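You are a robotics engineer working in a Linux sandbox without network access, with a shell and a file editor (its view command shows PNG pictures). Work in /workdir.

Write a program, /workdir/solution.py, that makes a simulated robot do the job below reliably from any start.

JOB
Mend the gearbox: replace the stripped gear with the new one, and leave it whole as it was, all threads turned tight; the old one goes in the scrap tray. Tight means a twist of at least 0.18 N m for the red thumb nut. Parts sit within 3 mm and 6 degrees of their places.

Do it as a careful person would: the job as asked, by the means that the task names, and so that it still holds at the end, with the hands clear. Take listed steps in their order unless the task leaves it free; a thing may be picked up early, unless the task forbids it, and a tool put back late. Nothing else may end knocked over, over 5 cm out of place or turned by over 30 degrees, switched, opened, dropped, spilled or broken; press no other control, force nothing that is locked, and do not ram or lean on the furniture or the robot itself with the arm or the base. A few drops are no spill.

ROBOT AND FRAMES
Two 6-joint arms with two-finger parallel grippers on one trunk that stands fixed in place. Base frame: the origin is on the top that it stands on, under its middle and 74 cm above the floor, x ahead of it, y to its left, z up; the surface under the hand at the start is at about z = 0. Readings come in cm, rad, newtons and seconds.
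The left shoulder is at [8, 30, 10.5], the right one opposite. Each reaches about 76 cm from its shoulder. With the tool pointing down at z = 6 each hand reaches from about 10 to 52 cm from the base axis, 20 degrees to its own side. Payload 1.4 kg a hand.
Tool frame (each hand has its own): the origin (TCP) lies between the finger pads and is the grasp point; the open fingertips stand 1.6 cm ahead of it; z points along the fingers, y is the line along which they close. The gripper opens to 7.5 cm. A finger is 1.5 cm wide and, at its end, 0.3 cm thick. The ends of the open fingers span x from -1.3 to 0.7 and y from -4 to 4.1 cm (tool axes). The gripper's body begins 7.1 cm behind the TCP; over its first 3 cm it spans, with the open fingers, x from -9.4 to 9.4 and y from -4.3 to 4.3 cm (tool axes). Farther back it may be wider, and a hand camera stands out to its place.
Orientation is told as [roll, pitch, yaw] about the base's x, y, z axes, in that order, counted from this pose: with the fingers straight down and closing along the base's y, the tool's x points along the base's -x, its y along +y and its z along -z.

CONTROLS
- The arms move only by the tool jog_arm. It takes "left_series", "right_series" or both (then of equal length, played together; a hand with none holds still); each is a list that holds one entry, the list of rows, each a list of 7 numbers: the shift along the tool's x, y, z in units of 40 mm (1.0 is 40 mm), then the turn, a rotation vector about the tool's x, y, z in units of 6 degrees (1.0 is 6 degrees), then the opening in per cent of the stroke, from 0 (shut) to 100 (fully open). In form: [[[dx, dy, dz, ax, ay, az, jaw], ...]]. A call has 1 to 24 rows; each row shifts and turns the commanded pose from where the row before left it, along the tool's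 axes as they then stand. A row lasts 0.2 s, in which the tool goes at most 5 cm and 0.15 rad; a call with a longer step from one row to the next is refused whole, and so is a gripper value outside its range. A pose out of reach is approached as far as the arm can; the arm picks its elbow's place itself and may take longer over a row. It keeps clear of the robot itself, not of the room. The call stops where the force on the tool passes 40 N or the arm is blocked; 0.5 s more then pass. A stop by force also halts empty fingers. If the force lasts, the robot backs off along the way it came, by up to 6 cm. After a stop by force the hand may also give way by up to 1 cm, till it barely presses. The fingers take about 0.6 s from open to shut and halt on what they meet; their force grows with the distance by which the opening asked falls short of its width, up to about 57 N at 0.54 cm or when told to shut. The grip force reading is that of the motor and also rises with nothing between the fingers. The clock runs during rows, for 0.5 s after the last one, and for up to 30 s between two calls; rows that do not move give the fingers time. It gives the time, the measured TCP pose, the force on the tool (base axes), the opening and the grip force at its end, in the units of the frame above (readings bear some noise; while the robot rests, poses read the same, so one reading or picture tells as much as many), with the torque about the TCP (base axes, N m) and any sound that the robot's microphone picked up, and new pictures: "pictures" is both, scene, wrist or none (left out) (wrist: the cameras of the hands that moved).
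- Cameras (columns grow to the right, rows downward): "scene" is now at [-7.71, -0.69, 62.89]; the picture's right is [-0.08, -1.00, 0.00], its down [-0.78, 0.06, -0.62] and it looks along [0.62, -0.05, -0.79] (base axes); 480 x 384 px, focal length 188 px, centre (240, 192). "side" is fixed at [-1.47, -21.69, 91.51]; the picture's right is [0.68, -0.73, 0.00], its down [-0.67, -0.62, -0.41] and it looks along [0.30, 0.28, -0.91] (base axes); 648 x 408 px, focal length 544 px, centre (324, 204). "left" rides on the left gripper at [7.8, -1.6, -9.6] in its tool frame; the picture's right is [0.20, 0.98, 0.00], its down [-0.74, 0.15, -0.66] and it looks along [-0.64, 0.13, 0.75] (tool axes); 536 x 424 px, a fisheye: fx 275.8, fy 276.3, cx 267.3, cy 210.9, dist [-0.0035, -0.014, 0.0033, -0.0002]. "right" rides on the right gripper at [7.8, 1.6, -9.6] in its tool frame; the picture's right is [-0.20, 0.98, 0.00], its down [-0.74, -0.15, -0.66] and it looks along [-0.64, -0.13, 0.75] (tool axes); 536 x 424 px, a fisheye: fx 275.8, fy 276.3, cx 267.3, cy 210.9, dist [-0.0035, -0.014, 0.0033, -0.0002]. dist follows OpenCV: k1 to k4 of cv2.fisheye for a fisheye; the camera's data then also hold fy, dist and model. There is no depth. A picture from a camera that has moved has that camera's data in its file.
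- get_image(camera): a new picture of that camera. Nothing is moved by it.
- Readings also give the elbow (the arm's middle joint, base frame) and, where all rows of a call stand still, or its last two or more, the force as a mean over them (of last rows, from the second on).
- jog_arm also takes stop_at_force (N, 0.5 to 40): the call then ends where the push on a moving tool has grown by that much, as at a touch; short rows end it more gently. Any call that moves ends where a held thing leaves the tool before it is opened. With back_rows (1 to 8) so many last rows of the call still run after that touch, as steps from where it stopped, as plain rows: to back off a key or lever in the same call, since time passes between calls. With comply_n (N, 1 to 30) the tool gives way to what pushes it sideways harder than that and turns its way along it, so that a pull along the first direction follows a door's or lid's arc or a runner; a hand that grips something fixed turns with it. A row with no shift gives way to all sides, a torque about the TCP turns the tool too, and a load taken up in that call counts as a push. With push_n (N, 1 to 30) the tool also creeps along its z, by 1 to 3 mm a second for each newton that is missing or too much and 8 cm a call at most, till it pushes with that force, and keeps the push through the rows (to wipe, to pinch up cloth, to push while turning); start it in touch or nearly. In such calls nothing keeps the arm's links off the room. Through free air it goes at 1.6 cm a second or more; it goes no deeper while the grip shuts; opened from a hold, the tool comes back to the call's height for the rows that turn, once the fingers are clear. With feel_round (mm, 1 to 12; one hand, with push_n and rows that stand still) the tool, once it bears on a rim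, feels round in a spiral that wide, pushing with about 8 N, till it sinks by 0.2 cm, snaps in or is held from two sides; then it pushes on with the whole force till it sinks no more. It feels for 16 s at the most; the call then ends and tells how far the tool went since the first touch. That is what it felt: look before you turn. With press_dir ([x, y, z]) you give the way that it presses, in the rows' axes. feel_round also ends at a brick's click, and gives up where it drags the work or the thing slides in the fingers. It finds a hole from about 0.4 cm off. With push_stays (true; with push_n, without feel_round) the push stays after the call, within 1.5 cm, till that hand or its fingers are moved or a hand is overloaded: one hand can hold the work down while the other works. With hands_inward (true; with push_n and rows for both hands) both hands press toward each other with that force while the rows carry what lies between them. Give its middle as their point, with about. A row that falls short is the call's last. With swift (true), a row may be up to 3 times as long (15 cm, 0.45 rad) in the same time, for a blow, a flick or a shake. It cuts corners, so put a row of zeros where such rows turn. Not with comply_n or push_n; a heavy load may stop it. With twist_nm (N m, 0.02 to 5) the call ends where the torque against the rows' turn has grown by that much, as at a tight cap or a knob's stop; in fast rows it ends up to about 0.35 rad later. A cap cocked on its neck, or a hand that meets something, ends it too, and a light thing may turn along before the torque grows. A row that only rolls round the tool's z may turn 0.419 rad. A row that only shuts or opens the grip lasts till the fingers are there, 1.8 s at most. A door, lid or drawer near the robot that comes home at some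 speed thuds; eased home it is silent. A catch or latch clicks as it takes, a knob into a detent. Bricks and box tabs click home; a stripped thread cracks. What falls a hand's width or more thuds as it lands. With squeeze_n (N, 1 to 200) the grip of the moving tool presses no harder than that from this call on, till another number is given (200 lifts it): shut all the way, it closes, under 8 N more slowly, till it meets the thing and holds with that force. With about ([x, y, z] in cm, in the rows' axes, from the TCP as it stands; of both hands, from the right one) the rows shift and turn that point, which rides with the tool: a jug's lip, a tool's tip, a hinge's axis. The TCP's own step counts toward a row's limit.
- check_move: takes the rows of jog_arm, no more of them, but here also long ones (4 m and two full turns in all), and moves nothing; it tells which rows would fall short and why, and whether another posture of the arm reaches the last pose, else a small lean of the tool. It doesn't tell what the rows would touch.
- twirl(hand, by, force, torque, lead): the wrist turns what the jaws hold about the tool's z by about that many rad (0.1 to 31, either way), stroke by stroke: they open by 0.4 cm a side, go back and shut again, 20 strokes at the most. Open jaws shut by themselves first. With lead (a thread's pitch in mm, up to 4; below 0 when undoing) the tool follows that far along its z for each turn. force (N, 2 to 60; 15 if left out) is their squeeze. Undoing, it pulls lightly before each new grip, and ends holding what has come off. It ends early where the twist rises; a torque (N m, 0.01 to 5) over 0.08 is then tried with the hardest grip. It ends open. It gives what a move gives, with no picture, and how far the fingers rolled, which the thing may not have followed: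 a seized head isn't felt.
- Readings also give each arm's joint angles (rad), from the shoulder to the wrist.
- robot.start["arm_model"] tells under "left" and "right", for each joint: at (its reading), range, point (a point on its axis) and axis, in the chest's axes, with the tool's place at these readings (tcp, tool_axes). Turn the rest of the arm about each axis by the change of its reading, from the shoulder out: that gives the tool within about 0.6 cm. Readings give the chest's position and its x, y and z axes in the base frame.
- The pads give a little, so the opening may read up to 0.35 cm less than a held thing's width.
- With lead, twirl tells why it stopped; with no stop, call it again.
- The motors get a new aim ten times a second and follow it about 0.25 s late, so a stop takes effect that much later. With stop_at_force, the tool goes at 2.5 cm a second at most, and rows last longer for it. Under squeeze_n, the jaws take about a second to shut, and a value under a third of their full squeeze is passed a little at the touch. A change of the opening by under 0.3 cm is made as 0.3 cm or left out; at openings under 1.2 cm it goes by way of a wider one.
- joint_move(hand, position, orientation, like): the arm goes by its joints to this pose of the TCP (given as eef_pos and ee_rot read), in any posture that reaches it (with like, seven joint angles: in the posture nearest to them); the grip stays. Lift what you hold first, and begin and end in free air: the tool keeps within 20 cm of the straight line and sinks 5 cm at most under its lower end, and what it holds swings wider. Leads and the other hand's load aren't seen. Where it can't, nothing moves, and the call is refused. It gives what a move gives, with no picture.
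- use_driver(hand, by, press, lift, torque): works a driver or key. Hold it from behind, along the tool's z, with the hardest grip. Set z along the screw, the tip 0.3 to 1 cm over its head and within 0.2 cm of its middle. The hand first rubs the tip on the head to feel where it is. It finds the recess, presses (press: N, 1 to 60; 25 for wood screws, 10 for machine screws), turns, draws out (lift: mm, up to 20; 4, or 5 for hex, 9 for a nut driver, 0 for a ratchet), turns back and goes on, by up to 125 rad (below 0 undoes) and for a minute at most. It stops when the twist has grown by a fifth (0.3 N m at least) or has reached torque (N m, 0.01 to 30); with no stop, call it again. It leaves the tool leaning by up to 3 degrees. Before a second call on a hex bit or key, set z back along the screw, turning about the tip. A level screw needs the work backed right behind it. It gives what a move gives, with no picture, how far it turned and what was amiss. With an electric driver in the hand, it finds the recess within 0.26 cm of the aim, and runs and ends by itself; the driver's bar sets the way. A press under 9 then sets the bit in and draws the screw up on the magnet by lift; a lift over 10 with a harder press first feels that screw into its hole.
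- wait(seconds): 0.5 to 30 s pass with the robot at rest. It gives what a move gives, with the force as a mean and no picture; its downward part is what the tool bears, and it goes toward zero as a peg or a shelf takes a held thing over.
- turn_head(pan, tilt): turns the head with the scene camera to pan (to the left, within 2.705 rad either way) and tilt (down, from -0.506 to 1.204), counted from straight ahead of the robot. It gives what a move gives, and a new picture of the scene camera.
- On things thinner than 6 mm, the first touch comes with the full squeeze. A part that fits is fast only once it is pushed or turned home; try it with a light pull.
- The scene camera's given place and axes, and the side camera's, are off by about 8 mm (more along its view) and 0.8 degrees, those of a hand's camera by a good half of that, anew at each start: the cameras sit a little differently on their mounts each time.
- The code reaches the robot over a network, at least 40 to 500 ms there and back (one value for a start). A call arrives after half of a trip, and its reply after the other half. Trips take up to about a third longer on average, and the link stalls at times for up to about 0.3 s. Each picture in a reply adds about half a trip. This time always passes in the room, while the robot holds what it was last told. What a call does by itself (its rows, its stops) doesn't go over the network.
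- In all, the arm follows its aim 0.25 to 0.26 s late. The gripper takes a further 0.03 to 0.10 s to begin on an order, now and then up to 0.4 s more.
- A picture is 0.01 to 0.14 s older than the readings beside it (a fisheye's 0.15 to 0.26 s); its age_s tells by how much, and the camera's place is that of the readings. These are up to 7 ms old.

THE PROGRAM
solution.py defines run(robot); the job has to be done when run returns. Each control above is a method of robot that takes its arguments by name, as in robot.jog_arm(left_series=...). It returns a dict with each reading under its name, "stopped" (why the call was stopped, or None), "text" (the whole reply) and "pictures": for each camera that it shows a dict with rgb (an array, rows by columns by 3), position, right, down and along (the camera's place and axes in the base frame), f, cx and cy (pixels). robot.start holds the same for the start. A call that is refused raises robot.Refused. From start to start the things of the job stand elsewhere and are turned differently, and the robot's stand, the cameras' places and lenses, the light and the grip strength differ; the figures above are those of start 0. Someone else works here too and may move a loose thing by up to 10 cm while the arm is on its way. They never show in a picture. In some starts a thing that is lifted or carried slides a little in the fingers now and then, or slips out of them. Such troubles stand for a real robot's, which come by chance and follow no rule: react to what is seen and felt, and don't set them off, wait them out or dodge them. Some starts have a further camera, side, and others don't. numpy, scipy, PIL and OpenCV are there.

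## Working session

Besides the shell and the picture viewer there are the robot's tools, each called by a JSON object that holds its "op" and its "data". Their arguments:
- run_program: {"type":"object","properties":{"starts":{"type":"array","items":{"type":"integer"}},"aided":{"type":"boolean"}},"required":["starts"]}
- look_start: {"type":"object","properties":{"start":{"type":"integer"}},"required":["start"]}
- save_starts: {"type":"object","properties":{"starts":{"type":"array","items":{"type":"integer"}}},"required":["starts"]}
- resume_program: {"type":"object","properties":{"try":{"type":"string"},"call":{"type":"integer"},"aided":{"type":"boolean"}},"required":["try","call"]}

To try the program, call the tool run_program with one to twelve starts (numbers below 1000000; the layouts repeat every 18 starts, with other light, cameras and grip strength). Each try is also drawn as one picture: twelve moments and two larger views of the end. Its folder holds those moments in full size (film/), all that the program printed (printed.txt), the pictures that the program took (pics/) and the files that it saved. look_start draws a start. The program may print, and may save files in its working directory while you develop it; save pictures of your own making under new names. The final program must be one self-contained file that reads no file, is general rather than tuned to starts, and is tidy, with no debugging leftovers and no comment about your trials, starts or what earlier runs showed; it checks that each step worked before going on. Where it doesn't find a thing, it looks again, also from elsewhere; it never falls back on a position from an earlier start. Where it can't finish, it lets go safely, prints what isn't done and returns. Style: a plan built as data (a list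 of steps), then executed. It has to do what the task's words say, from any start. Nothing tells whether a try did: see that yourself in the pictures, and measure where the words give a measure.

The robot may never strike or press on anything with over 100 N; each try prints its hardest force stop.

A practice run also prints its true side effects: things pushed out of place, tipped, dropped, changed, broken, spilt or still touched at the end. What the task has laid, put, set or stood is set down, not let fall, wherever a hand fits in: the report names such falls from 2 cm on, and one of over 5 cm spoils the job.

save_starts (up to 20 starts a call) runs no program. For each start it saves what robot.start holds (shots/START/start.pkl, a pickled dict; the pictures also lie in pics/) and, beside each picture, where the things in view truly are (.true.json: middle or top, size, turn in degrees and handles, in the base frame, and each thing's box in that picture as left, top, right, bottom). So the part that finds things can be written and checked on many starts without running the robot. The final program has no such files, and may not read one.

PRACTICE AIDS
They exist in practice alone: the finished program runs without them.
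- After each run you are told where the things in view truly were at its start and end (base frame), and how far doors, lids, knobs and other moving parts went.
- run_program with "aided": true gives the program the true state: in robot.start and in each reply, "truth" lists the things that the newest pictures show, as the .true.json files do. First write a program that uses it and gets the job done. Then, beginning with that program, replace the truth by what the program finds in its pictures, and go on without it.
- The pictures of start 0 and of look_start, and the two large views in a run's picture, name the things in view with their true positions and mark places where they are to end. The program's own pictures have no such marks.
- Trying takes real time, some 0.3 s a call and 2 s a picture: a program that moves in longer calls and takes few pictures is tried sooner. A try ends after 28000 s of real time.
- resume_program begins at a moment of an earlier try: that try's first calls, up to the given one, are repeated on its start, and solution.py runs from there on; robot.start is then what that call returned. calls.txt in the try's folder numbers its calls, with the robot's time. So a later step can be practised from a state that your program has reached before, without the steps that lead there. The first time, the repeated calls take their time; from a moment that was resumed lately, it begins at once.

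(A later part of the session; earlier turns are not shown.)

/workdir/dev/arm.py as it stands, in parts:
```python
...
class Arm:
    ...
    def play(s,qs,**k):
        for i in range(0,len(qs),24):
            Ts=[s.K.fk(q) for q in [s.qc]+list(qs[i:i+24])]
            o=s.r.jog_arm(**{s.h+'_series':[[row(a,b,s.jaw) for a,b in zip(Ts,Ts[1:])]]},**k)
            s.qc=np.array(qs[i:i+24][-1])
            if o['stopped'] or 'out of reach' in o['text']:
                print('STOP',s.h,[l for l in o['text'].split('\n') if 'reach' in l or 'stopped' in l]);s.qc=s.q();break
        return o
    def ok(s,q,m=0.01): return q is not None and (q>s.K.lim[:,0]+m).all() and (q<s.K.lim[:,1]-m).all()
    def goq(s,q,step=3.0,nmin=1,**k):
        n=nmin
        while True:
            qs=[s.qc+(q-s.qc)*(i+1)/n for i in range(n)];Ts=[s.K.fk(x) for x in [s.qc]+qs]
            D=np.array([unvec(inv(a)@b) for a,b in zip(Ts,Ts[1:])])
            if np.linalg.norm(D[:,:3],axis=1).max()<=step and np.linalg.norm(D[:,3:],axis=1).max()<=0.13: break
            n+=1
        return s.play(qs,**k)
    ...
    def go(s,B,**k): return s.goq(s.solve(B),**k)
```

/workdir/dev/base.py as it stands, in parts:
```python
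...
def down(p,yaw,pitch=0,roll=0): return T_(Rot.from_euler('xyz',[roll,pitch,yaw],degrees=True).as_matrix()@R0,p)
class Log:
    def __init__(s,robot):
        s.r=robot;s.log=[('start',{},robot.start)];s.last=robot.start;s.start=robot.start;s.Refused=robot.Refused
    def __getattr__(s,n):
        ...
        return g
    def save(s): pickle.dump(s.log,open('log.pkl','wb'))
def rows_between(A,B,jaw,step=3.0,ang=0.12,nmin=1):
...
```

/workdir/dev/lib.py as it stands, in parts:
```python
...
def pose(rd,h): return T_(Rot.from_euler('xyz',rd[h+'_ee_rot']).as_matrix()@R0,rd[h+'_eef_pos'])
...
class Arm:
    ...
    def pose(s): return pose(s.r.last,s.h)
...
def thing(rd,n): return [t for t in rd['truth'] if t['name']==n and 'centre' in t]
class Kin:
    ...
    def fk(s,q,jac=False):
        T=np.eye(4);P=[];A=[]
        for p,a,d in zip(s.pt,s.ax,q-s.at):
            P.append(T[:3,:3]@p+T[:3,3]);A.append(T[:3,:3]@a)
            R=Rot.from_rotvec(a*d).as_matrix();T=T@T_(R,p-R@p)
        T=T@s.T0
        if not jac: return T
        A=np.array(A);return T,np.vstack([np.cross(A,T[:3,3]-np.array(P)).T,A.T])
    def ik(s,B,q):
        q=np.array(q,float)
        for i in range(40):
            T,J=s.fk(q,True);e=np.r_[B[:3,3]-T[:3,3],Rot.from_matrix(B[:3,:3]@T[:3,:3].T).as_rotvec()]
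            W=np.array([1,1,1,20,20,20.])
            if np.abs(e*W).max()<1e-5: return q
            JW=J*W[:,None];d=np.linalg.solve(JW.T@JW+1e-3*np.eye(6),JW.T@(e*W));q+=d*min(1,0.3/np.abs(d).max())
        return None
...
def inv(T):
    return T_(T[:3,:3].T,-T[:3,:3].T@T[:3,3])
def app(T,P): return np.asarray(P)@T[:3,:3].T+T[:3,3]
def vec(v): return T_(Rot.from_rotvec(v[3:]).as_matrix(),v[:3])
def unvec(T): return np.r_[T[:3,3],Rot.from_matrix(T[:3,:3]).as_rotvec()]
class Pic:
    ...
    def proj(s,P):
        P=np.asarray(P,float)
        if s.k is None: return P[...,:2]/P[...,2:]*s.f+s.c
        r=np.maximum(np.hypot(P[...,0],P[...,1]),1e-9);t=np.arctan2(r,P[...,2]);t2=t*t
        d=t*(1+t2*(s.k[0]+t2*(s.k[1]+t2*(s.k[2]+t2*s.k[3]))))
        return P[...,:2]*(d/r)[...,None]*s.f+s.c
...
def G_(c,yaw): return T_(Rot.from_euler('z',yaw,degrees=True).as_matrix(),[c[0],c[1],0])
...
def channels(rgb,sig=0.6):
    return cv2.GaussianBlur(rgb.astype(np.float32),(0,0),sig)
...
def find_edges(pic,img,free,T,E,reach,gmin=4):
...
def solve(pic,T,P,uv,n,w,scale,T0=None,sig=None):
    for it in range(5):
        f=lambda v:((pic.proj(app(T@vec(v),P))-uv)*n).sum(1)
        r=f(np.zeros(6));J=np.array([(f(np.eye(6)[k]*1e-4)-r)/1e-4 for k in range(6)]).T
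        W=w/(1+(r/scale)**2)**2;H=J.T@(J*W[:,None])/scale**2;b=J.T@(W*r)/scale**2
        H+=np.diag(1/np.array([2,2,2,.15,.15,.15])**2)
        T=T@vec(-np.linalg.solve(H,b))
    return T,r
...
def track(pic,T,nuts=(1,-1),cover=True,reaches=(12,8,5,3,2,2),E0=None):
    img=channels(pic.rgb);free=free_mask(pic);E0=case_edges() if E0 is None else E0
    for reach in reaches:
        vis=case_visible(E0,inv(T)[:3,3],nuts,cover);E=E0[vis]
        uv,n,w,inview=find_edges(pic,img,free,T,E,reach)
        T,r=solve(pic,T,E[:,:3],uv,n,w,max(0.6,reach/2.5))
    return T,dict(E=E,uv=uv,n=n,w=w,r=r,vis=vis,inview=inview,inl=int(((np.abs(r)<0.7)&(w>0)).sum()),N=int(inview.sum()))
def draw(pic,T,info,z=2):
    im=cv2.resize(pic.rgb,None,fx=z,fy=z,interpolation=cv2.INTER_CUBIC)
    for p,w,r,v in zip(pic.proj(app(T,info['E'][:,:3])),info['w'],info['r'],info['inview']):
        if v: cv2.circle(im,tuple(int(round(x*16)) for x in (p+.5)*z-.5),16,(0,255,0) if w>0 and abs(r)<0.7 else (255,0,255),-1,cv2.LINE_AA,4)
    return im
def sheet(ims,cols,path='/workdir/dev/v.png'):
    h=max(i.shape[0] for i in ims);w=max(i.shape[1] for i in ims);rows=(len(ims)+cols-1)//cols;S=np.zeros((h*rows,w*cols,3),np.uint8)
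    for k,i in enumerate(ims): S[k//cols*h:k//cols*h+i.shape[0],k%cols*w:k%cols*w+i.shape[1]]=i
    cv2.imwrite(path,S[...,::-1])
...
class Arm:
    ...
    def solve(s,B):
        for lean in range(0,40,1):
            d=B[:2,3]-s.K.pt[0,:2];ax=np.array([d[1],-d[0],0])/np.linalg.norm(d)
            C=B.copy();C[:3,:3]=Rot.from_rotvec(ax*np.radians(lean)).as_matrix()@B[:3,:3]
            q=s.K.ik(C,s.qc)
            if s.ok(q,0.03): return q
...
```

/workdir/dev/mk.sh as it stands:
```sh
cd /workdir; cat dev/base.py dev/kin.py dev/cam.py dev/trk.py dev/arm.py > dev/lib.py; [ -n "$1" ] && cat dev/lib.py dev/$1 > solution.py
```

View /workdir/dev/v.png

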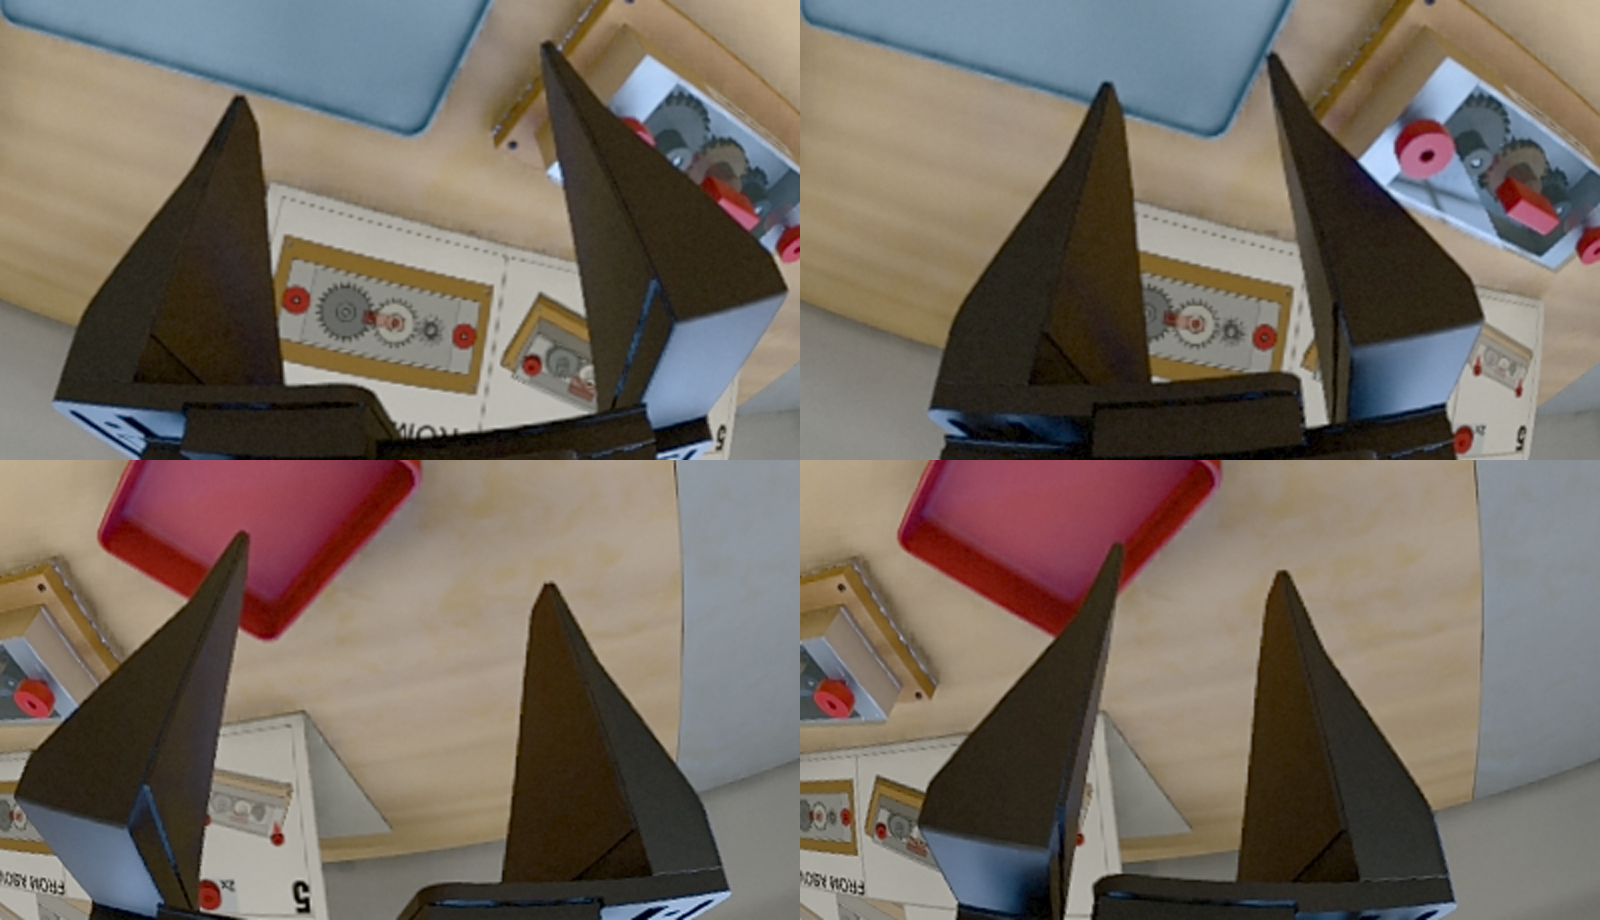

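```bash
cd /workdir/dev; cat > ba3.py <<'E'
from lib import *
from scipy.optimize import least_squares
np.set_printoptions(precision=2,suppress=True,linewidth=200)
Mn=pickle.load(open('Mn.pkl','rb'))
pic=Pic(pickle.load(open('../shots/1/start.pkl','rb'))['pictures']['right'])
names=['sh','knee','tipo','tipi','far','base']
O={('right',7.5,-1):[(90,300),(195,170),(237,98),(245,97),(259,130),(283,384)],('right',7.5,1):[(775,258),(600,116),(552,43),(542,44),(545,68),(598,395)],
('right',3.79,-1):[(158,312),(265,160),(302,84),(312,83),(324,112),(350,378)],('right',3.79,1):[(671,279),(514,122),(476,55),(468,56),(472,85),(528,395)],
('left',7.5,-1):[(27,300),(192,145),(239,73),(249,73),(248,100),(197,440)],('left',7.5,1):[(686,319),(595,196),(553,123),(544,123),(531,152),(504,420)],
('left',3.79,-1):[(128,326),(278,158),(314,84),(324,85),(322,115),(272,440)],('left',3.79,1):[(625,338),(527,190),(489,112),(479,112),(467,138),(439,415)]}
def res(x):
    V=x[:18].reshape(6,3);r=[]
    for (h,w,s),uv in O.items():
        M=Mn[h]@vec(x[18:24] if h=='right' else x[24:30]);e=pic.proj(app(inv(M),np.c_[V[:,0],s*(w/2+V[:,1]),V[:,2]]))-((np.array(uv)+.5)/2-.5+[70,140])
        e[-1]*=0.2;r+=list(e.ravel())
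    return np.r_[r,x[18:]/np.tile([.3,.3,.3,.006,.006,.006],2),(V[2,2]-1.6)*50]
s=least_squares(res,np.r_[1.5,2,-4,0.8,.5,-.5,0.2,0.2,1.6,.2,0,1.6,-.7,0,1,-1.5,0,-5,np.zeros(12)],loss='soft_l1')
V=s.x[:18].reshape(6,3);print(V,s.x[18:])
# edge BA
def finger_edges(V,w,hand):
    E=[]
    for j,s in enumerate((-1,1)):
        v=V[j if hand=='right' else 1-j];P=np.c_[v[:,0],s*(w/2+v[:,1]),v[:,2]]
        for k,(n,side) in enumerate([(24,[0,s,0]),(12,[0,s,0]),(2,[0,0,1]),(4,[0,-s,0.5]),(30,[0,-s,0])]):
            t=((np.arange(n)+.5)/n)[:,None]
            if k==2: t=np.array([[.4],[.6]])
            if k==4: t=t*0.85
            d=P[k+1]-P[k];E.append(np.c_[P[k]+t*d,np.tile(np.r_[d/np.linalg.norm(d),side,0],(n,1))])
    return np.vstack(E)
groups={}
for st in range(18):
    o=pickle.load(open(f'../shots/{st}/start.pkl','rb'))
    for h in ('right','left'): groups[(st,h)]=[(Pic(o['pictures'][h]),7.5)]
for d,st in [('004_start1',1),('004_start13',13),('004_start16',16),('003_start0',0)]:
    for n,k,o in pickle.load(open(f'../runs/{d}/log.pkl','rb')):
        if 'left_width' in o: last=o
        if n=='get_image':
            h=k['camera'];w=last[h+'_width']
            if w>3 and (w<7 or len(groups[(st,h)])<5): groups[(st,h)].append((Pic(o['pictures'][h]),w if w<7 else 7.5))
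V=np.array([V,V]);free=np.ones((424,536),np.uint8);X={g:np.zeros(6) for g in groups}
SIG=np.array([.3,.3,.5,.005,.005,.005])
imgs={g:[channels(p.rgb) for p,w in groups[g]] for g in groups}
for it,reach in enumerate([20,14,10,6,4,3,3,2,2,2,2,2,2]):
    H=np.zeros((36,36));B=np.zeros(36);R=[];st={}
    for g,items in groups.items():
        h=g[1];M=Mn[h];obs=[]
        for (p,w),img in zip(items,imgs[g]):
            E=finger_edges(V,w,h);uv,n,wt,_=find_edges(p,img,free,inv(M@vec(X[g])),E,reach);obs.append((w,uv,n,wt))
        def f(x,dv):
            Ti=inv(M@vec(x));C={w:pic.proj(app(Ti,finger_edges(V+dv.reshape(2,6,3),w,h)[:,:3])) for w in set(o[0] for o in obs)}
            return np.concatenate([((C[w]-uv)*n).sum(1) for w,uv,n,wt in obs])
        z=np.zeros(36);x=X[g];r=f(x,z);Jp=np.array([(f(x+np.eye(6)[k]*1e-5,z)-r)/1e-5 for k in range(6)]).T
        Jd=np.array([(f(x,np.eye(36)[k]*1e-4)-r)/1e-4 for k in range(36)]).T if it>3 else np.zeros((len(r),36))
        wt=np.concatenate([o[3] for o in obs]);sc=max(0.6,reach/2.5);W=wt/(1+(r/sc)**2)**2/sc**2
        A=np.linalg.inv(Jp.T@(Jp*W[:,None])+np.diag(1/SIG**2));C=Jp.T@(Jd*W[:,None]);bp=Jp.T@(W*r)+x/SIG**2
        H+=Jd.T@(Jd*W[:,None])-C.T@A@C;B+=Jd.T@(W*r)-C.T@A@bp;st[g]=(A,C,bp);R+=list(r[wt>0])
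    dv=-np.linalg.solve(H+np.eye(36)*30,B);V=V+dv.reshape(2,6,3)
    for g,(A,C,bp) in st.items(): X[g]=X[g]-A@(bp+C@dv)
    print(it,np.median(np.abs(R)),np.abs(dv).max())
print(V);XX=np.array(list(X.values()));XX[:,3:]*=57.3;print(XX.mean(0),XX.std(0))
pickle.dump((V,X),open('fing.pkl','wb'))
ims=[]
for g in [(13,'right'),(13,'left'),(3,'right'),(10,'left')]:
    p,w=groups[g][-1];E=finger_edges(V,w,g[1]);T=inv(Mn[g[1]]@vec(X[g]));uv,n,wt,iv=find_edges(p,imgs[g][-1],free,T,E,2);r=((p.proj(app(T,E[:,:3]))-uv)*n).sum(1)
    ims.append(draw(p,T,dict(E=E,w=wt,r=r,inview=iv),2)[280:700,140:940])
sheet(ims,2)
E
time python3 ba3.py
```

```text
[[-1.02  3.36 -4.21]
 [ 0.29  0.86 -0.83]
 [ 0.52  0.3   1.6 ]
 [ 0.49  0.06  1.63]
 [-0.38  0.02  1.6 ]
 [-5.95  0.44 -4.03]] [ 0.61 -0.02  0.15  0.   -0.04 -0.01 -0.9  -0.74  0.04 -0.    0.06  0.01]
0 5.79828527569769 0.0
1 1.5120197790674879 0.0
2 0.9594807513058288 0.0
3 0.7402869164943802 0.0
4 0.5622358210385127 0.4711721523507021
5 0.2878011614084276 0.6167374335444914
6 0.1820494011044414 0.41502582806800276
7 0.14969929307699792 0.3314893327480816
8 0.11853522807359515 0.08938648110026895
9 0.10763917118311558 0.07426450781918793
10 0.10430666059254336 0.06367958734817532
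11 0.10474519059062148 0.05268848685469526
12 0.10267306864261402 0.045181690881002406
[[[ 0.62  2.46 -5.17]
  [ 0.62  0.81 -1.17]
  [ 0.61  0.34  1.52]
  [ 0.5   0.1   1.56]
  [-0.65  0.06  1.39]
  [-5.71  0.34 -4.26]]

 [[ 0.57  2.32 -5.18]
  [ 0.58  0.66 -1.2 ]
  [ 0.54  0.18  1.62]
  [ 0.4  -0.07  1.72]
  [-0.98 -0.13  1.07]
  [-5.7   0.15 -4.28]]]
[ 0.01 -0.    0.03  0.    0.12  0.11] [0.25 0.27 0.52 0.19 0.2  0.2 ]
real	0m10.461s
user	0m14.231s
sys	0m0.466s
```

View /workdir/dev/v.png

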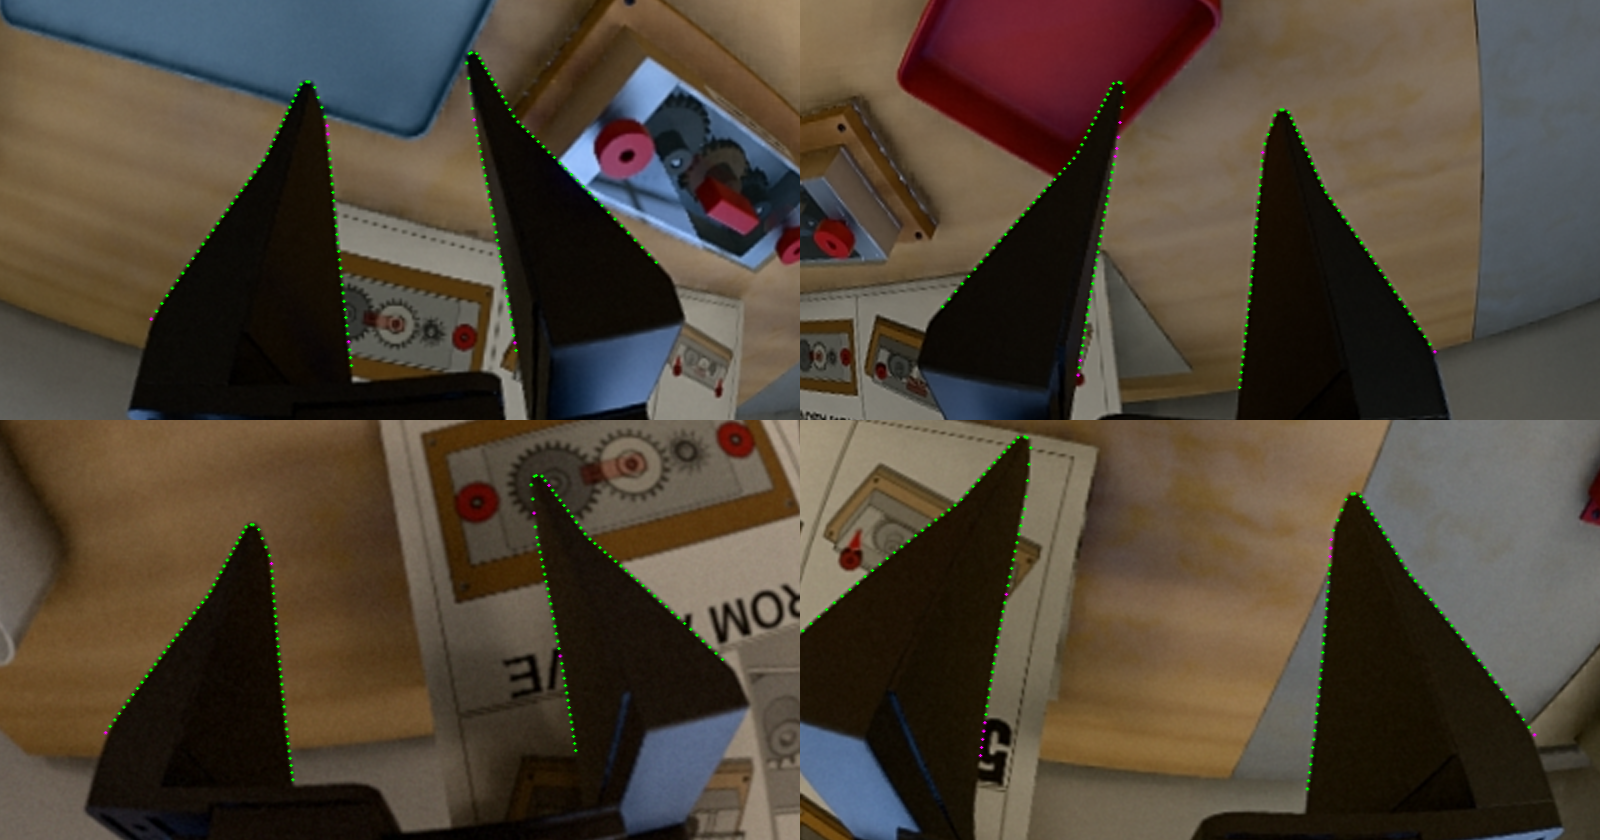

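```bash
cd /workdir/dev; cat >> trk.py <<'E'
MOUNT={'right':[7.8141, 1.6117, -9.7106, -0.5146, -0.6324, 1.6902],'left':[7.8137, -1.6174, -9.6511, -0.5996, -0.4884, 1.3037]}
FINGER=np.array([[.595,2.39,-5.175],[.60,.735,-1.185],[.575,.26,1.57],[.45,.015,1.64],[-.80,-.035,1.24],[-5.7,.245,-4.27]])
def finger_edges(w,V=None):
    E=[];v=FINGER if V is None else V
    for s in (-1,1):
        P=np.c_[v[:,0],s*(w/2+v[:,1]),v[:,2]]
        for k,(n,side,a,b) in enumerate([(24,[0,s,0],.05,.95),(12,[0,s,0],.1,.9),(2,[0,0,1],.4,.6),(3,[0,-s,0.5],.15,.6),(30,[0,-s,0],.06,.8)]):
            t=np.linspace(a,b,n)[:,None];d=P[k+1]-P[k];E.append(np.c_[P[k]+t*d,np.tile(np.r_[d/np.linalg.norm(d),side,0],(n,1))])
    return np.vstack(E)
def fit_mount(items,h,V=None):
    M=vec(np.array(MOUNT[h]));x=np.zeros(6);SIG=np.array([.3,.3,.5,.005,.005,.005]);free=np.ones((424,536),np.uint8);imgs=[channels(p.rgb) for p,w in items];pic=items[0][0]
    for reach in [20,14,10,6,4,3,2,2,2]:
        Es=[finger_edges(w,V) for p,w in items];obs=[find_edges(p,img,free,inv(M@vec(x)),E,reach) for (p,w),img,E in zip(items,imgs,Es)]
        P=np.vstack(Es)[:,:3];uv,n,wt=[np.concatenate([o[k] for o in obs]) for k in range(3)]
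        f=lambda x:((pic.proj(app(inv(M@vec(x)),P))-uv)*n).sum(1)
        for it in range(2):
            r=f(x);J=np.array([(f(x+np.eye(6)[k]*1e-5)-r)/1e-5 for k in range(6)]).T;sc=max(0.6,reach/2.5);W=wt/(1+(r/sc)**2)**2/sc**2
            x=x-np.linalg.solve(J.T@(J*W[:,None])+np.diag(1/SIG**2),J.T@(W*r)+x/SIG**2)
    return M@vec(x),((np.abs(r)<0.7)&(wt>0)).mean()
E
sh mk.sh; cat > t5.py <<'E'
from lib import *
import sys
from scipy.optimize import least_squares
np.set_printoptions(precision=2,suppress=True,linewidth=200)
for d in ['004_start1','004_start13','004_start16']:
  L=pickle.load(open(f'../runs/{d}/log.pkl','rb'));g=thing(L[0][2],'gearbox case');G=G_(g[0]['centre'],g[0]['yaw'])
  for hand in ('right','left'):
    K=Kin(L[0][2],hand);D=[]
    for n,k,o in L:
        if 'left_width' in o: last=o
        if n=='get_image' and k['camera']==hand: D.append((Pic(o['pictures'][hand]),K.ik(pose(last,hand),K.q(last,hand)),last[hand+'_width']))
    M,ql=fit_mount([(p,w) for p,q,w in D if w>3],hand);M1,q1=fit_mount([(p,w) for p,q,w in D[10:11]],hand)
    print(d,hand,round(ql,2),'single vs all: TCP',(inv(M1)[:3,3]-inv(M)[:3,3]),np.degrees(unvec(inv(M)@M1)[3:]))
    Ts=[track(p,inv(p.T)@G,reaches=(30,20,14,10,6,4,3,2,2))[0] for p,q,w in D[:10]]
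    def res(x,pr=True):
        r=[]
        for (p,q,w),T in zip(D,Ts):
            A=K.fk(q+x[:6]);B=G@vec(np.r_[x[6:8],0,0,0,x[8]])@inv(T)@inv(M)
            r.append(np.r_[A[:3,3]-B[:3,3],unvec(A@inv(B))[3:]*20])
        return np.r_[np.ravel(r)/0.1,x[:6]/0.03,x[6:]/[.05,.05,.008]] if pr else np.array(r)
    s=least_squares(res,np.zeros(9));R=res(s.x,False);R[:,3:]*=57.3/20;print('  dq',np.degrees(s.x[:6]),'rms',np.sqrt((R**2).mean(0)),'mean',R.mean(0))
E
python3 t5.py
```

```text
004_start1 right 0.98 single vs all: TCP [ 0.01 -0.    0.01] [-0.01  0.18 -0.06]
  dq [ 1.09 -0.41  0.6  -0.49  1.71  1.37] rms [0.06 0.06 0.06 0.09 0.15 0.15] mean [-0.   -0.    0.    0.02  0.02  0.  ]
004_start1 left 0.99 single vs all: TCP [ 0.    0.   -0.01] [-0.05  0.07  0.01]
  dq [-0.24 -0.33  0.88  0.32  0.37  2.57] rms [0.08 0.06 0.06 0.09 0.13 0.15] mean [-0.    0.   -0.   -0.02  0.01 -0.01]
004_start13 right 0.97 single vs all: TCP [-0.01  0.   -0.  ] [-0.02 -0.07  0.05]
  dq [ 0.02  0.91 -1.05  1.55  0.65 -0.7 ] rms [0.07 0.1  0.06 0.15 0.15 0.15] mean [-0.01 -0.   -0.    0.03 -0.02 -0.01]
004_start13 left 0.96 single vs all: TCP [0.   0.   0.01] [ 0.01 -0.   -0.02]
  dq [-0.39 -0.14  0.88  0.01 -0.88 -2.46] rms [0.11 0.09 0.1  0.3  0.19 0.14] mean [-0.    0.    0.   -0.01 -0.   -0.01]
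004_start16 right 0.97 single vs all: TCP [-0.01  0.01 -0.01] [ 0.07 -0.35  0.08]
  dq [ 2.3  -1.68  1.47 -2.04  0.75  3.3 ] rms [0.07 0.05 0.07 0.12 0.12 0.15] mean [ 0.01 -0.    0.    0.02  0.03  0.02]
004_start16 left 0.97 single vs all: TCP [-0.  0.  0.] [ 0.02 -0.09  0.04]
  dq [ 1.18 -0.14  0.83 -1.45  0.82  0.73] rms [0.1  0.04 0.07 0.07 0.22 0.19] mean [ 0.    0.    0.   -0.01  0.02 -0.01]
```

```bash
cd /workdir/dev
cat > hand.py <<'E'
from scipy.optimize import least_squares
PLAY=np.array([5,9,9,7,7,8])*1e-3
class Hand(Arm):
    def __init__(s,r,h,W):
        super().__init__(r,h);s.W=W;s.dq=np.zeros(6);s.fix=np.eye(4);s.M=vec(np.array(MOUNT[h]));s.views=[];s.shots=[(Pic(r.start['pictures'][h]),7.5)]
    def tool(s): return s.fix@s.K.fk(s.q()+s.dq)
    def width(s): return s.r.last[s.h+'_width']
    def snap(s):
        o=s.r.get_image(camera=s.h);s.truth=o.get('truth');return Pic(o['pictures'][s.h])
    def solve(s,B,m=0.02):
        B=inv(s.fix)@B
        for lean in np.arange(0,40,.5):
            d=B[:2,3]-s.K.pt[0,:2];ax=np.array([d[1],-d[0],0])/np.linalg.norm(d)
            C=B.copy();C[:3,:3]=Rot.from_rotvec(ax*np.radians(lean)).as_matrix()@B[:3,:3]
            q=s.K.ik(C,s.qc+s.dq)
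            if q is not None and s.ok(q-s.dq,m): return q-s.dq
    def line(s,B,step=1.0,**k):
        A=s.fix@s.K.fk(s.qc+s.dq);v=unvec(inv(A)@B);n=max(1,int(np.ceil(max(np.linalg.norm(v[:3])/step,np.linalg.norm(v[3:])/0.1))))
        return s.play([s.solve(A@vec(v*(i+1)/n)) for i in range(n)],**k)
    def settle(s,B,tol=0.07,tries=10):
        qt=s.solve(B)
        for i in range(tries):
            q=s.q();T,J=s.K.fk(q+s.dq,True);e=J@(qt-q)
            if np.linalg.norm(e[:2])<tol and abs(e[2])<2*tol and np.linalg.norm(e[3:])<0.015: break
            d=qt-q
            if abs(e[2])<2*tol and np.linalg.norm(e[3:])<0.012 and np.linalg.norm(e[:2])<0.25:
                d=np.zeros(6);d[3:5]=np.linalg.solve(J[:2,3:5],e[:2])
            c=np.where(np.abs(d)>0.0015,q+d+PLAY*np.sign(d),q)
            stuck=(np.abs(d)>0.0015)&((c-s.qc)*np.sign(d)<0.002);c=np.where(stuck,s.qc+0.002*np.sign(d),c)
            s.play([c,c])
        s.r.note(s.h,'settle',i,e[:3].round(2),np.degrees(e[3:]).round(1))
    def see(s,nuts=(1,-1),cover=True,reaches=(8,5,3,2,2),G=None):
        pic=s.snap();T,info=track(pic,inv(s.tool()@s.M)@s.W.G,nuts,cover,reaches)
        old=s.tool();s.fix=s.W.G@inv(T)@inv(s.M)@inv(s.K.fk(s.q()+s.dq));s.views.append((s.q(),T))
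        s.r.note(s.h,'see',info['inl'],info['N'],(s.tool()[:3,3]-old[:3,3]).round(2),np.degrees(unvec(s.tool()@inv(old))[3:]).round(1))
        return pic
    def calibrate(s,poses,**k):
        for B in poses:
            s.go(B,nmin=3);s.r.wait(seconds=0.5);p=s.see(reaches=(30,20,14,10,6,4,3,2,2),**k);s.shots.append((p,7.5))
        s.M,ql=fit_mount(s.shots,s.h)
        def res(x):
            r=[]
            for q,T in s.views:
                A=s.K.fk(q+x);B=s.W.G@inv(T)@inv(s.M);r.append(np.r_[A[:3,3]-B[:3,3],unvec(A@inv(B))[3:]*20])
            return np.r_[np.ravel(r)/0.1,x/0.03]
        s.dq=least_squares(res,np.zeros(6)).x;s.fix=np.eye(4);s.r.note(s.h,'dq',np.degrees(s.dq).round(1),ql)
    def grip(s,jaw,n=1,**k):
        s.jaw=jaw;return s.play([s.qc]*n,**k)
class World: pass
def brief(o,h): return [l for l in o['text'].split('\n') if not l.startswith(('left_' if h=='right' else 'right_','chest','head','time',h+'_elbow',h+'_joint',h+' joints'))]
def tr(h,*names): return [(t['name'][:9],t['centre'],t['yaw'],t['tilt']) for t in h.truth if 'centre' in t and any(n in t['name'] for n in names)]
E
python3 - <<'E'
import re
s=open('/workdir/dev/base.py').read()
s=s.replace("    def save(s): pickle.dump(s.log,open('log.pkl','wb'))","    def note(s,*a): s.notes.append(f'[{len(s.log)-1}] '+' '.join(map(str,a)))\n    def save(s): pickle.dump(s.log,open('log.pkl','wb'));open('notes.txt','w').write('\\n'.join(s.notes)+'\\n')")
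s=s.replace("s.Refused=robot.Refused","s.Refused=robot.Refused;s.notes=[]")
open('/workdir/dev/base.py','w').write(s)
E
sed -i 's#dev/arm.py#dev/arm.py dev/hand.py#' mk.sh
cat > e3.py <<'E'
def run(robot):
    r=Log(robot)
    try: main(r)
    finally: r.save()
def main(r):
    W=World();g=thing(r.start,'gearbox case')[0];W.G=G_(g['centre'],g['yaw']);c=W.G[:3,3];H={}
    for h,s in (('right',1),('left',-1)):
        a=H[h]=Hand(r,h,W);a.go(down([30,-27*s,14],30*s))
        a.calibrate([down(c+[3,-4*s,12],y*s) for y in (50,20,-10)])
        if 1:
            q=a.qc.copy();a.play([a.q()]*2);q=a.qc.copy()
            for d in (0,-.35,-.7,-.35,0,.35):
                a.goq(q+[0,0,0,0,0,d],nmin=3);r.wait(seconds=.5);a.see()
        p=app(W.G,[8.4*s,0,0]);yaw=10*s
        a.go(down(p+[0,0,11],yaw));a.jaw=55
        a.line(down(p+[0,0,9.5],yaw));a.settle(down(p+[0,0,9.3],yaw));a.see();a.settle(down(p+[0,0,9.3],yaw))
        a.line(down(p+[0,0,7.7],yaw),step=.5);a.settle(down(p+[0,0,7.6],yaw));a.see();a.settle(down(p+[0,0,7.6],yaw));a.see()
        a.play([a.q()]*2)
        r.note(tr(a,'nut','case'))
        for i in range(8):
            o=r.twirl(hand=h,by=-6.28 if s==1 else -20,force=20,lead=-1.0);r.note(brief(o,h));a.see(nuts=(1,-1));r.note(tr(a,'nut','case'),a.tool()[:3,3].round(2))
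            if a.width()<2.9: break
        a.qc=a.q();a.jaw=0;T=a.tool();T[2,3]+=1.5;a.line(T,step=.5,squeeze_n=20);a.see();r.note(tr(a,'nut','case'),a.width())
        T[2,3]+=1.5;a.line(T);a.see()
        P=np.array([20,-19*s if s==1 else 12,0]) if s==1 else np.array([13,17,0])
        a.go(down(P+[0,0,10],yaw));a.line(down(P+[0,0,3],yaw));a.snap();r.note(tr(a,'nut'),a.tool()[:3,3].round(2))
        for z in (2.5,2.2,1.9,1.6,1.3):
            o=a.line(down(P+[0,0,z],yaw));r.note(z,a.tool()[:3,3].round(2),o[h+'_force'])
        a.grip(60);a.snap();a.line(down(P+[0,0,5],yaw));a.snap();r.note(tr(a,'nut'));a.line(down(P+[0,0,12],yaw));a.jaw=100;a.go(down([30,-27*s,14],30*s))
    a=H['right'];yaw=g['yaw']+180;a.jaw=45
    a.go(down(c+[0,0,12],yaw));a.see(nuts=());a.line(down(c+[0,0,9.5],yaw));a.settle(down(c+[0,0,9.5],yaw));a.see(nuts=())
    a.line(down(c+[0,0,7.7],yaw),step=.5);a.settle(down(c+[0,0,7.6],yaw));a.see(nuts=());a.grip(0,squeeze_n=30);a.see(nuts=());r.note(a.width(),tr(a,'cover'))
    for z in (8.5,9.5,11):
        o=a.line(down(c+[0,0,z],yaw),step=.5);a.see(nuts=());r.note(z,a.tool()[:3,3].round(2),o['right_force'],tr(a,'cover','case'))
    P=c+[14,0,0];a.line(down(P+[0,0,11],yaw));a.line(down(P+[0,0,4],yaw));a.snap();a.line(down(P+[0,0,2],yaw),step=.4);a.grip(50);a.snap();a.line(down(P+[0,0,6],yaw));a.snap();a.line(down(P+[0,0,12],yaw));a.jaw=100
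    for B in [down(c+[3,-4,12],50),down(c+[5,0,11],0),down(c+[0,3,10],80),down(c+[3,-8,9],0),down(c+[-1,-8,9],30)]:
        a.go(B,nmin=3);r.wait(seconds=.5);a.see(nuts=(),cover=False)
    p=np.array(thing(r.start,'new gear')[0]['centre']);p[2]=0
    a.go(down(p+[0,0,12],10))
    for B in [down(p+[7,0,8],10),down(p+[0,0,6],10),down(p+[0,0,3.3],10)]:
        a.line(B);r.wait(seconds=.5);a.snap()
E
sh mk.sh e3.py
```

```text
(no output)
```

{"op": "run_program", "data": {"starts": [1], "aided": true}}

```text
start 1: the program ran to its end; ended at 1011 s after 215 calls; force stops 0; side effects: none; picture: runs/005_start1/film.png
truly, at the start (base frame, cm): gearbox case middle [21.0, -3.2, 3.2], turned -86.0 degrees; small gear middle [20.7, 1.6, 3.9], turned -86.0 degrees; large gear middle [21.3, -6.9, 3.9], turned -86.0 degrees; new gear middle [26.2, -25.4, 1.6], turned -78.0 degrees; gearbox cover middle [21.0, -3.2, 6.4], turned -86.0 degrees; red thumb nut middle [20.5, 5.2, 6.4], turned -86.0 degrees; red thumb nut middle [21.6, -11.6, 6.4], turned -86.0 degrees; stripped gear middle [21.1, -2.0, 3.9], turned -78.0 degrees; scrap tray top [24.0, 23.1, 0.4], turned -101.0 degrees; blue spares tray middle [30.6, -31.1, 0.5], turned -86.0 degrees; scrap tray middle [24.0, 23.1, 1.6], turned -101.0 degrees; green plug middle [26.0, 43.2, 0.7], turned 180.0 degrees; blue plug middle [20.7, 43.4, 0.7], turned -180.0 degrees; yellow plug middle [15.5, 43.2, 0.7], turned 180.0 degrees; gearbox leaflet middle [56.4, 1.7, 13.3], turned -99.0 degrees; shirt basket middle [34.0, -63.2, 4.0], turned 180.0 degrees
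truly, at the end (base frame, cm): gearbox case middle [21.0, -3.2, 3.2], turned -86.0 degrees; small gear middle [20.7, 1.6, 3.9], turned -86.0 degrees; large gear middle [21.3, -6.9, 3.9], turned -86.0 degrees; new gear middle [26.5, -26.8, 1.6], turned -75.0 degrees; gearbox cover middle [35.6, -3.0, 1.2], turned -86.0 degrees; red thumb nut middle [35.7, 0.3, 1.2], turned 83.0 degrees; red thumb nut middle [36.1, -11.4, 1.2], turned -25.0 degrees; stripped gear middle [21.1, -2.0, 3.9], turned -78.0 degrees; scrap tray top [24.0, 23.1, 0.4], turned -101.0 degrees; blue spares tray middle [31.2, -32.3, 0.5], turned -83.0 degrees; scrap tray middle [24.0, 23.1, 1.6], turned -101.0 degrees; green plug middle [26.0, 43.2, 0.7], turned 180.0 degrees; blue plug middle [20.7, 43.4, 0.7], turned -180.0 degrees; yellow plug middle [15.5, 43.2, 0.7], turned 180.0 degrees; gearbox leaflet middle [56.4, 1.7, 13.3], turned -99.0 degrees; shirt basket middle [34.0, -63.2, 4.0], turned 180.0 degrees
```

```bash
cd /workdir/runs/005_start1; cut -c1-420 notes.txt | sed -e 's/right_//g; s/left_//g' | head -62
```

```text
[4] right see 204 224 [-0.54  0.03 -0.95] [-1.  -1.6 -0.5]
[7] right see 290 304 [ 0.05  0.36 -0.02] [-0.4  0.   0.2]
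[10] right see 258 268 [ 0.15  0.1  -0.01] [0.2 0.3 0.1]
[10] right dq [ 1.2 -0.4  0.6 -0.5  1.7  1.4] 0.9859154929577465
[14] right see 258 268 [-0.02  0.02  0.05] [0.1 0.  0. ]
[17] right see 287 304 [ 0.04 -0.02  0.  ] [-0.  -0.1 -0.2]
[20] right see 272 277 [ 0.   -0.02 -0.01] [0.  0.1 0. ]
[23] right see 290 300 [-0.06  0.03  0.02] [-0.1 -0.   0.1]
[26] right see 260 269 [ 0.03 -0.   -0.01] [ 0.1 -0.  -0. ]
[29] right see 288 303 [ 0.01 -0.05 -0.03] [0.2 0.1 0.2]
[32] right settle 1 [ 0.02  0.03 -0.06] [ 0.  -0.1 -0.1]
[33] right see 208 214 [ 0.03 -0.03  0.06] [-0.2 -0.  -0.4]
[33] right settle 0 [-0.01  0.06 -0.12] [ 0.2 -0.1  0.3]
[39] right settle 5 [-0.   -0.03  0.11] [-0. -0.  0.]
[40] right see 183 188 [ 0.04  0.03 -0.02] [0.2 0.1 0.1]
[41] right settle 1 [ 0.   -0.07  0.13] [-0.2 -0.1 -0.2]
[42] right see 178 188 [ 0.04 -0.02 -0.01] [-0.   0.  -0.1]
[43] [('gearbox c', [21.0, -3.2, 3.2], -86.0, 0), ('red thumb', [20.5, 5.2, 6.4], -86.0, 0), ('red thumb', [21.6, -11.6, 6.4], -86.0, 0)]
[44] ['eef_pos: [21.54, -11.59, 7.77]', 'ee_rot: [0.035, 0.021, 0.124]', 'force: [-0.1, 0.2, -1.9]', 'mean force: [0.15, 0.44, 0.18]', 'ft_torque: [-0.01, 0.02, -0.01]', 'width: 3.96', 'grasp_force: 0.1', 'fingers rolled: -6.283', 'strokes: 4']
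[45] right see 181 188 [-0.06  0.02  0.02] [-0.1 -0.   0.2]
[45] [('gearbox c', [21.0, -3.2, 3.2], -86.0, 0), ('red thumb', [20.5, 5.2, 6.4], -86.0, 0), ('red thumb', [21.6, -11.6, 6.5], -95.0, 0)] [ 21.52 -11.61   7.64]
[46] ['eef_pos: [21.45, -11.55, 7.69]', 'ee_rot: [0.038, 0.025, 0.07]', 'force: [-0.2, 0.4, -0.5]', 'mean force: [0.14, 0.03, 0.04]', 'ft_torque: [0.01, 0.01, 0.01]', 'width: 7.45', 'grasp_force: 0.0', 'fingers rolled: -6.283', 'strokes: 4']
[47] right see 182 193 [ 0.04 -0.02  0.01] [-0.  -0.  -0.2]
[47] [('gearbox c', [21.0, -3.2, 3.2], -86.0, 0), ('red thumb', [20.5, 5.2, 6.4], -86.0, 0), ('red thumb', [21.6, -11.6, 6.6], -101.0, 0)] [ 21.47 -11.59   7.57]
[48] ['eef_pos: [21.71, -11.48, 7.36]', 'ee_rot: [-0.025, -0.022, 3.069]', 'force: [0.4, -0.1, -0.2]', 'mean force: [0.26, 0.18, 0.12]', 'ft_torque: [0.01, -0.04, -0.01]', 'width: 7.49', 'grasp_force: 0.0', 'fingers rolled: -5.131', 'strokes: 4']
[49] right see 174 194 [-0.02 -0.01 -0.05] [-0.2  0.3  0.1]
[49] [('gearbox c', [21.0, -3.2, 3.2], -86.0, 0), ('red thumb', [20.5, 5.2, 6.4], -86.0, 0), ('red thumb', [21.6, -11.6, 6.7], -170.0, 0)] [ 21.82 -11.64   7.39]
[50] ['eef_pos: [20.72, -12.97, 7.63]', 'ee_rot: [0.072, -0.038, 2.648]', 'force: [-1.6, -2.5, 4.0]', 'mean force: [-1.82, -2.35, 3.37]', 'ft_torque: [0.03, -0.02, 0.02]', 'width: 7.49', 'grasp_force: 0.0', 'fingers rolled: -2.793', 'strokes: 4']
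[51] right see 153 164 [-0.03 -0.09  0.01] [-0.1  0.4  0. ]
[51] [('gearbox c', [21.0, -3.2, 3.2], -86.0, 0), ('red thumb', [20.5, 5.2, 6.4], -86.0, 0), ('red thumb', [21.6, -11.6, 6.7], -14.0, 0)] [ 20.79 -13.21   7.68]
[52] ['eef_pos: [21.56, -11.5, 7.59]', 'ee_rot: [0.004, -0.049, 2.605]', 'force: [0.5, 0.8, 0.0]', 'mean force: [0.12, 0.08, 0.08]', 'ft_torque: [-0.02, 0.01, -0.01]', 'width: 7.49', 'grasp_force: 0.0', 'fingers rolled: -6.283', 'strokes: 3']
[53] right see 166 177 [ 0.01  0.11 -0.01] [ 0.  -0.5  0.3]
[53] [('gearbox c', [21.0, -3.2, 3.2], -86.0, 0), ('red thumb', [20.5, 5.2, 6.4], -86.0, 0), ('red thumb', [21.6, -11.6, 6.8], -16.0, 0)] [ 21.6  -11.62   7.62]
[54] ['eef_pos: [21.51, -11.48, 7.57]', 'ee_rot: [0.024, -0.06, 2.55]', 'force: [0.6, -0.1, -0.7]', 'mean force: [-0.16, -0.28, -0.17]', 'ft_torque: [-0.01, -0.02, -0.01]', 'width: 7.49', 'grasp_force: 0.2', 'fingers rolled: -6.283', 'strokes: 3']
[55] right see 164 171 [ 0.04 -0.   -0.01] [-0.   0.1 -0.1]
[55] [('gearbox c', [21.0, -3.2, 3.2], -86.0, 0), ('red thumb', [20.5, 5.2, 6.4], -86.0, 0), ('red thumb', [21.6, -11.6, 6.9], -20.0, 0)] [ 21.58 -11.6    7.58]
[56] ['eef_pos: [21.43, -11.58, 7.87]', 'ee_rot: [0.027, -0.073, 2.501]', 'force: [0.7, 0.1, 0.2]', 'mean force: [0.01, -0.33, -0.28]', 'ft_torque: [-0.04, 0.0, 0.01]', 'width: 5.87', 'grasp_force: 0.1', 'fingers rolled: -6.283', 'strokes: 3']
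[57] right see 171 182 [ 0.   -0.01  0.  ] [ 0.1 -0.  -0.1]
[57] [('gearbox c', [21.0, -3.2, 3.2], -86.0, 0), ('red thumb', [20.5, 5.2, 6.4], -86.0, 0), ('red thumb', [21.5, -11.6, 7.0], -22.0, 0)] [ 21.51 -11.71   7.88]
[58] ['eef_pos: [21.59, -11.48, 8.51]', 'ee_rot: [0.038, -0.077, 2.447]', 'force: [-0.1, -0.7, -0.4]', 'mean force: [-0.57, -0.3, -0.66]', 'ft_torque: [-0.03, -0.03, -0.02]', 'width: 7.49', 'grasp_force: 0.0', 'fingers rolled: -6.283', 'strokes: 3']
[59] right see 172 187 [ 0.01  0.03 -0.  ] [ 0.1 -0.  -0.1]
[59] [('gearbox c', [21.0, -3.2, 3.2], -86.0, 0), ('red thumb', [20.5, 5.2, 6.4], -86.0, 0), ('red thumb', [21.6, -11.6, 7.0], -25.0, 0)] [ 21.67 -11.58   8.51]
[61] right see 174 180 [-0.1   0.02 -0.06] [-0.1  0.   0.2]
[61] [('gearbox c', [21.0, -3.2, 3.2], -86.0, 0), ('red thumb', [20.5, 5.2, 6.4], -86.0, 0), ('red thumb', [21.6, -11.6, 7.0], -25.0, 0)] 3.17
[63] right see 150 165 [-0.01  0.14 -0.04] [ 0.2  0.  -0.1]
[66] [('red thumb', [20.5, 5.2, 6.4], -86.0, 0), ('red thumb', [21.6, -11.6, 7.0], -25.0, 0)] [ 20.02 -18.78   3.34]
[67] 2.5 [ 19.99 -18.81   2.85] [0.5, 0.8, 0.4]
[68] 2.2 [ 20.   -18.82   2.54] [-0.2, -1.1, 0.4]
[69] 1.9 [ 20.08 -18.78   2.3 ] [-0.8, 0.4, 0.3]
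[70] 1.6 [ 20.08 -18.78   2.03] [0.8, 0.9, 1.1]
[71] 1.3 [ 20.07 -18.76   1.69] [-0.6, -0.1, 0.6]
[75] [('red thumb', [20.5, 5.2, 6.4], -86.0, 0), ('red thumb', [21.6, -11.6, 7.0], -25.0, 0)]
[81] left see 188 218 [-0.54 -0.1   0.2 ] [0.7 0.6 2.9]
[84] left see 279 291 [ 0.19 -0.35  0.02] [ 0.2 -0.1 -0.2]
[87] left see 271 274 [ 0.47  0.07 -0.05] [-0.4 -0.3 -0.1]
[87] left dq [-0.2 -0.3  0.8  0.4  0.4  2.5] 0.9823943661971831
[91] left see 271 274 [ 0.01 -0.03 -0.  ] [-0.1 -0.   0. ]
[94] left see 296 300 [-0.01 -0.02  0.06] [-0.  -0.1  0. ]
[97] left see 253 266 [0.03 0.09 0.  ] [0.  0.1 0. ]
[100] left see 295 299 [-0.   -0.07  0.01] [-0.  -0.1 -0.1]
[103] left see 271 274 [-0.01  0.05 -0.05] [ 0.1 -0.   0. ]
[106] left see 292 296 [ 0.02  0.03 -0.03] [-0.1  0.  -0. ]
```

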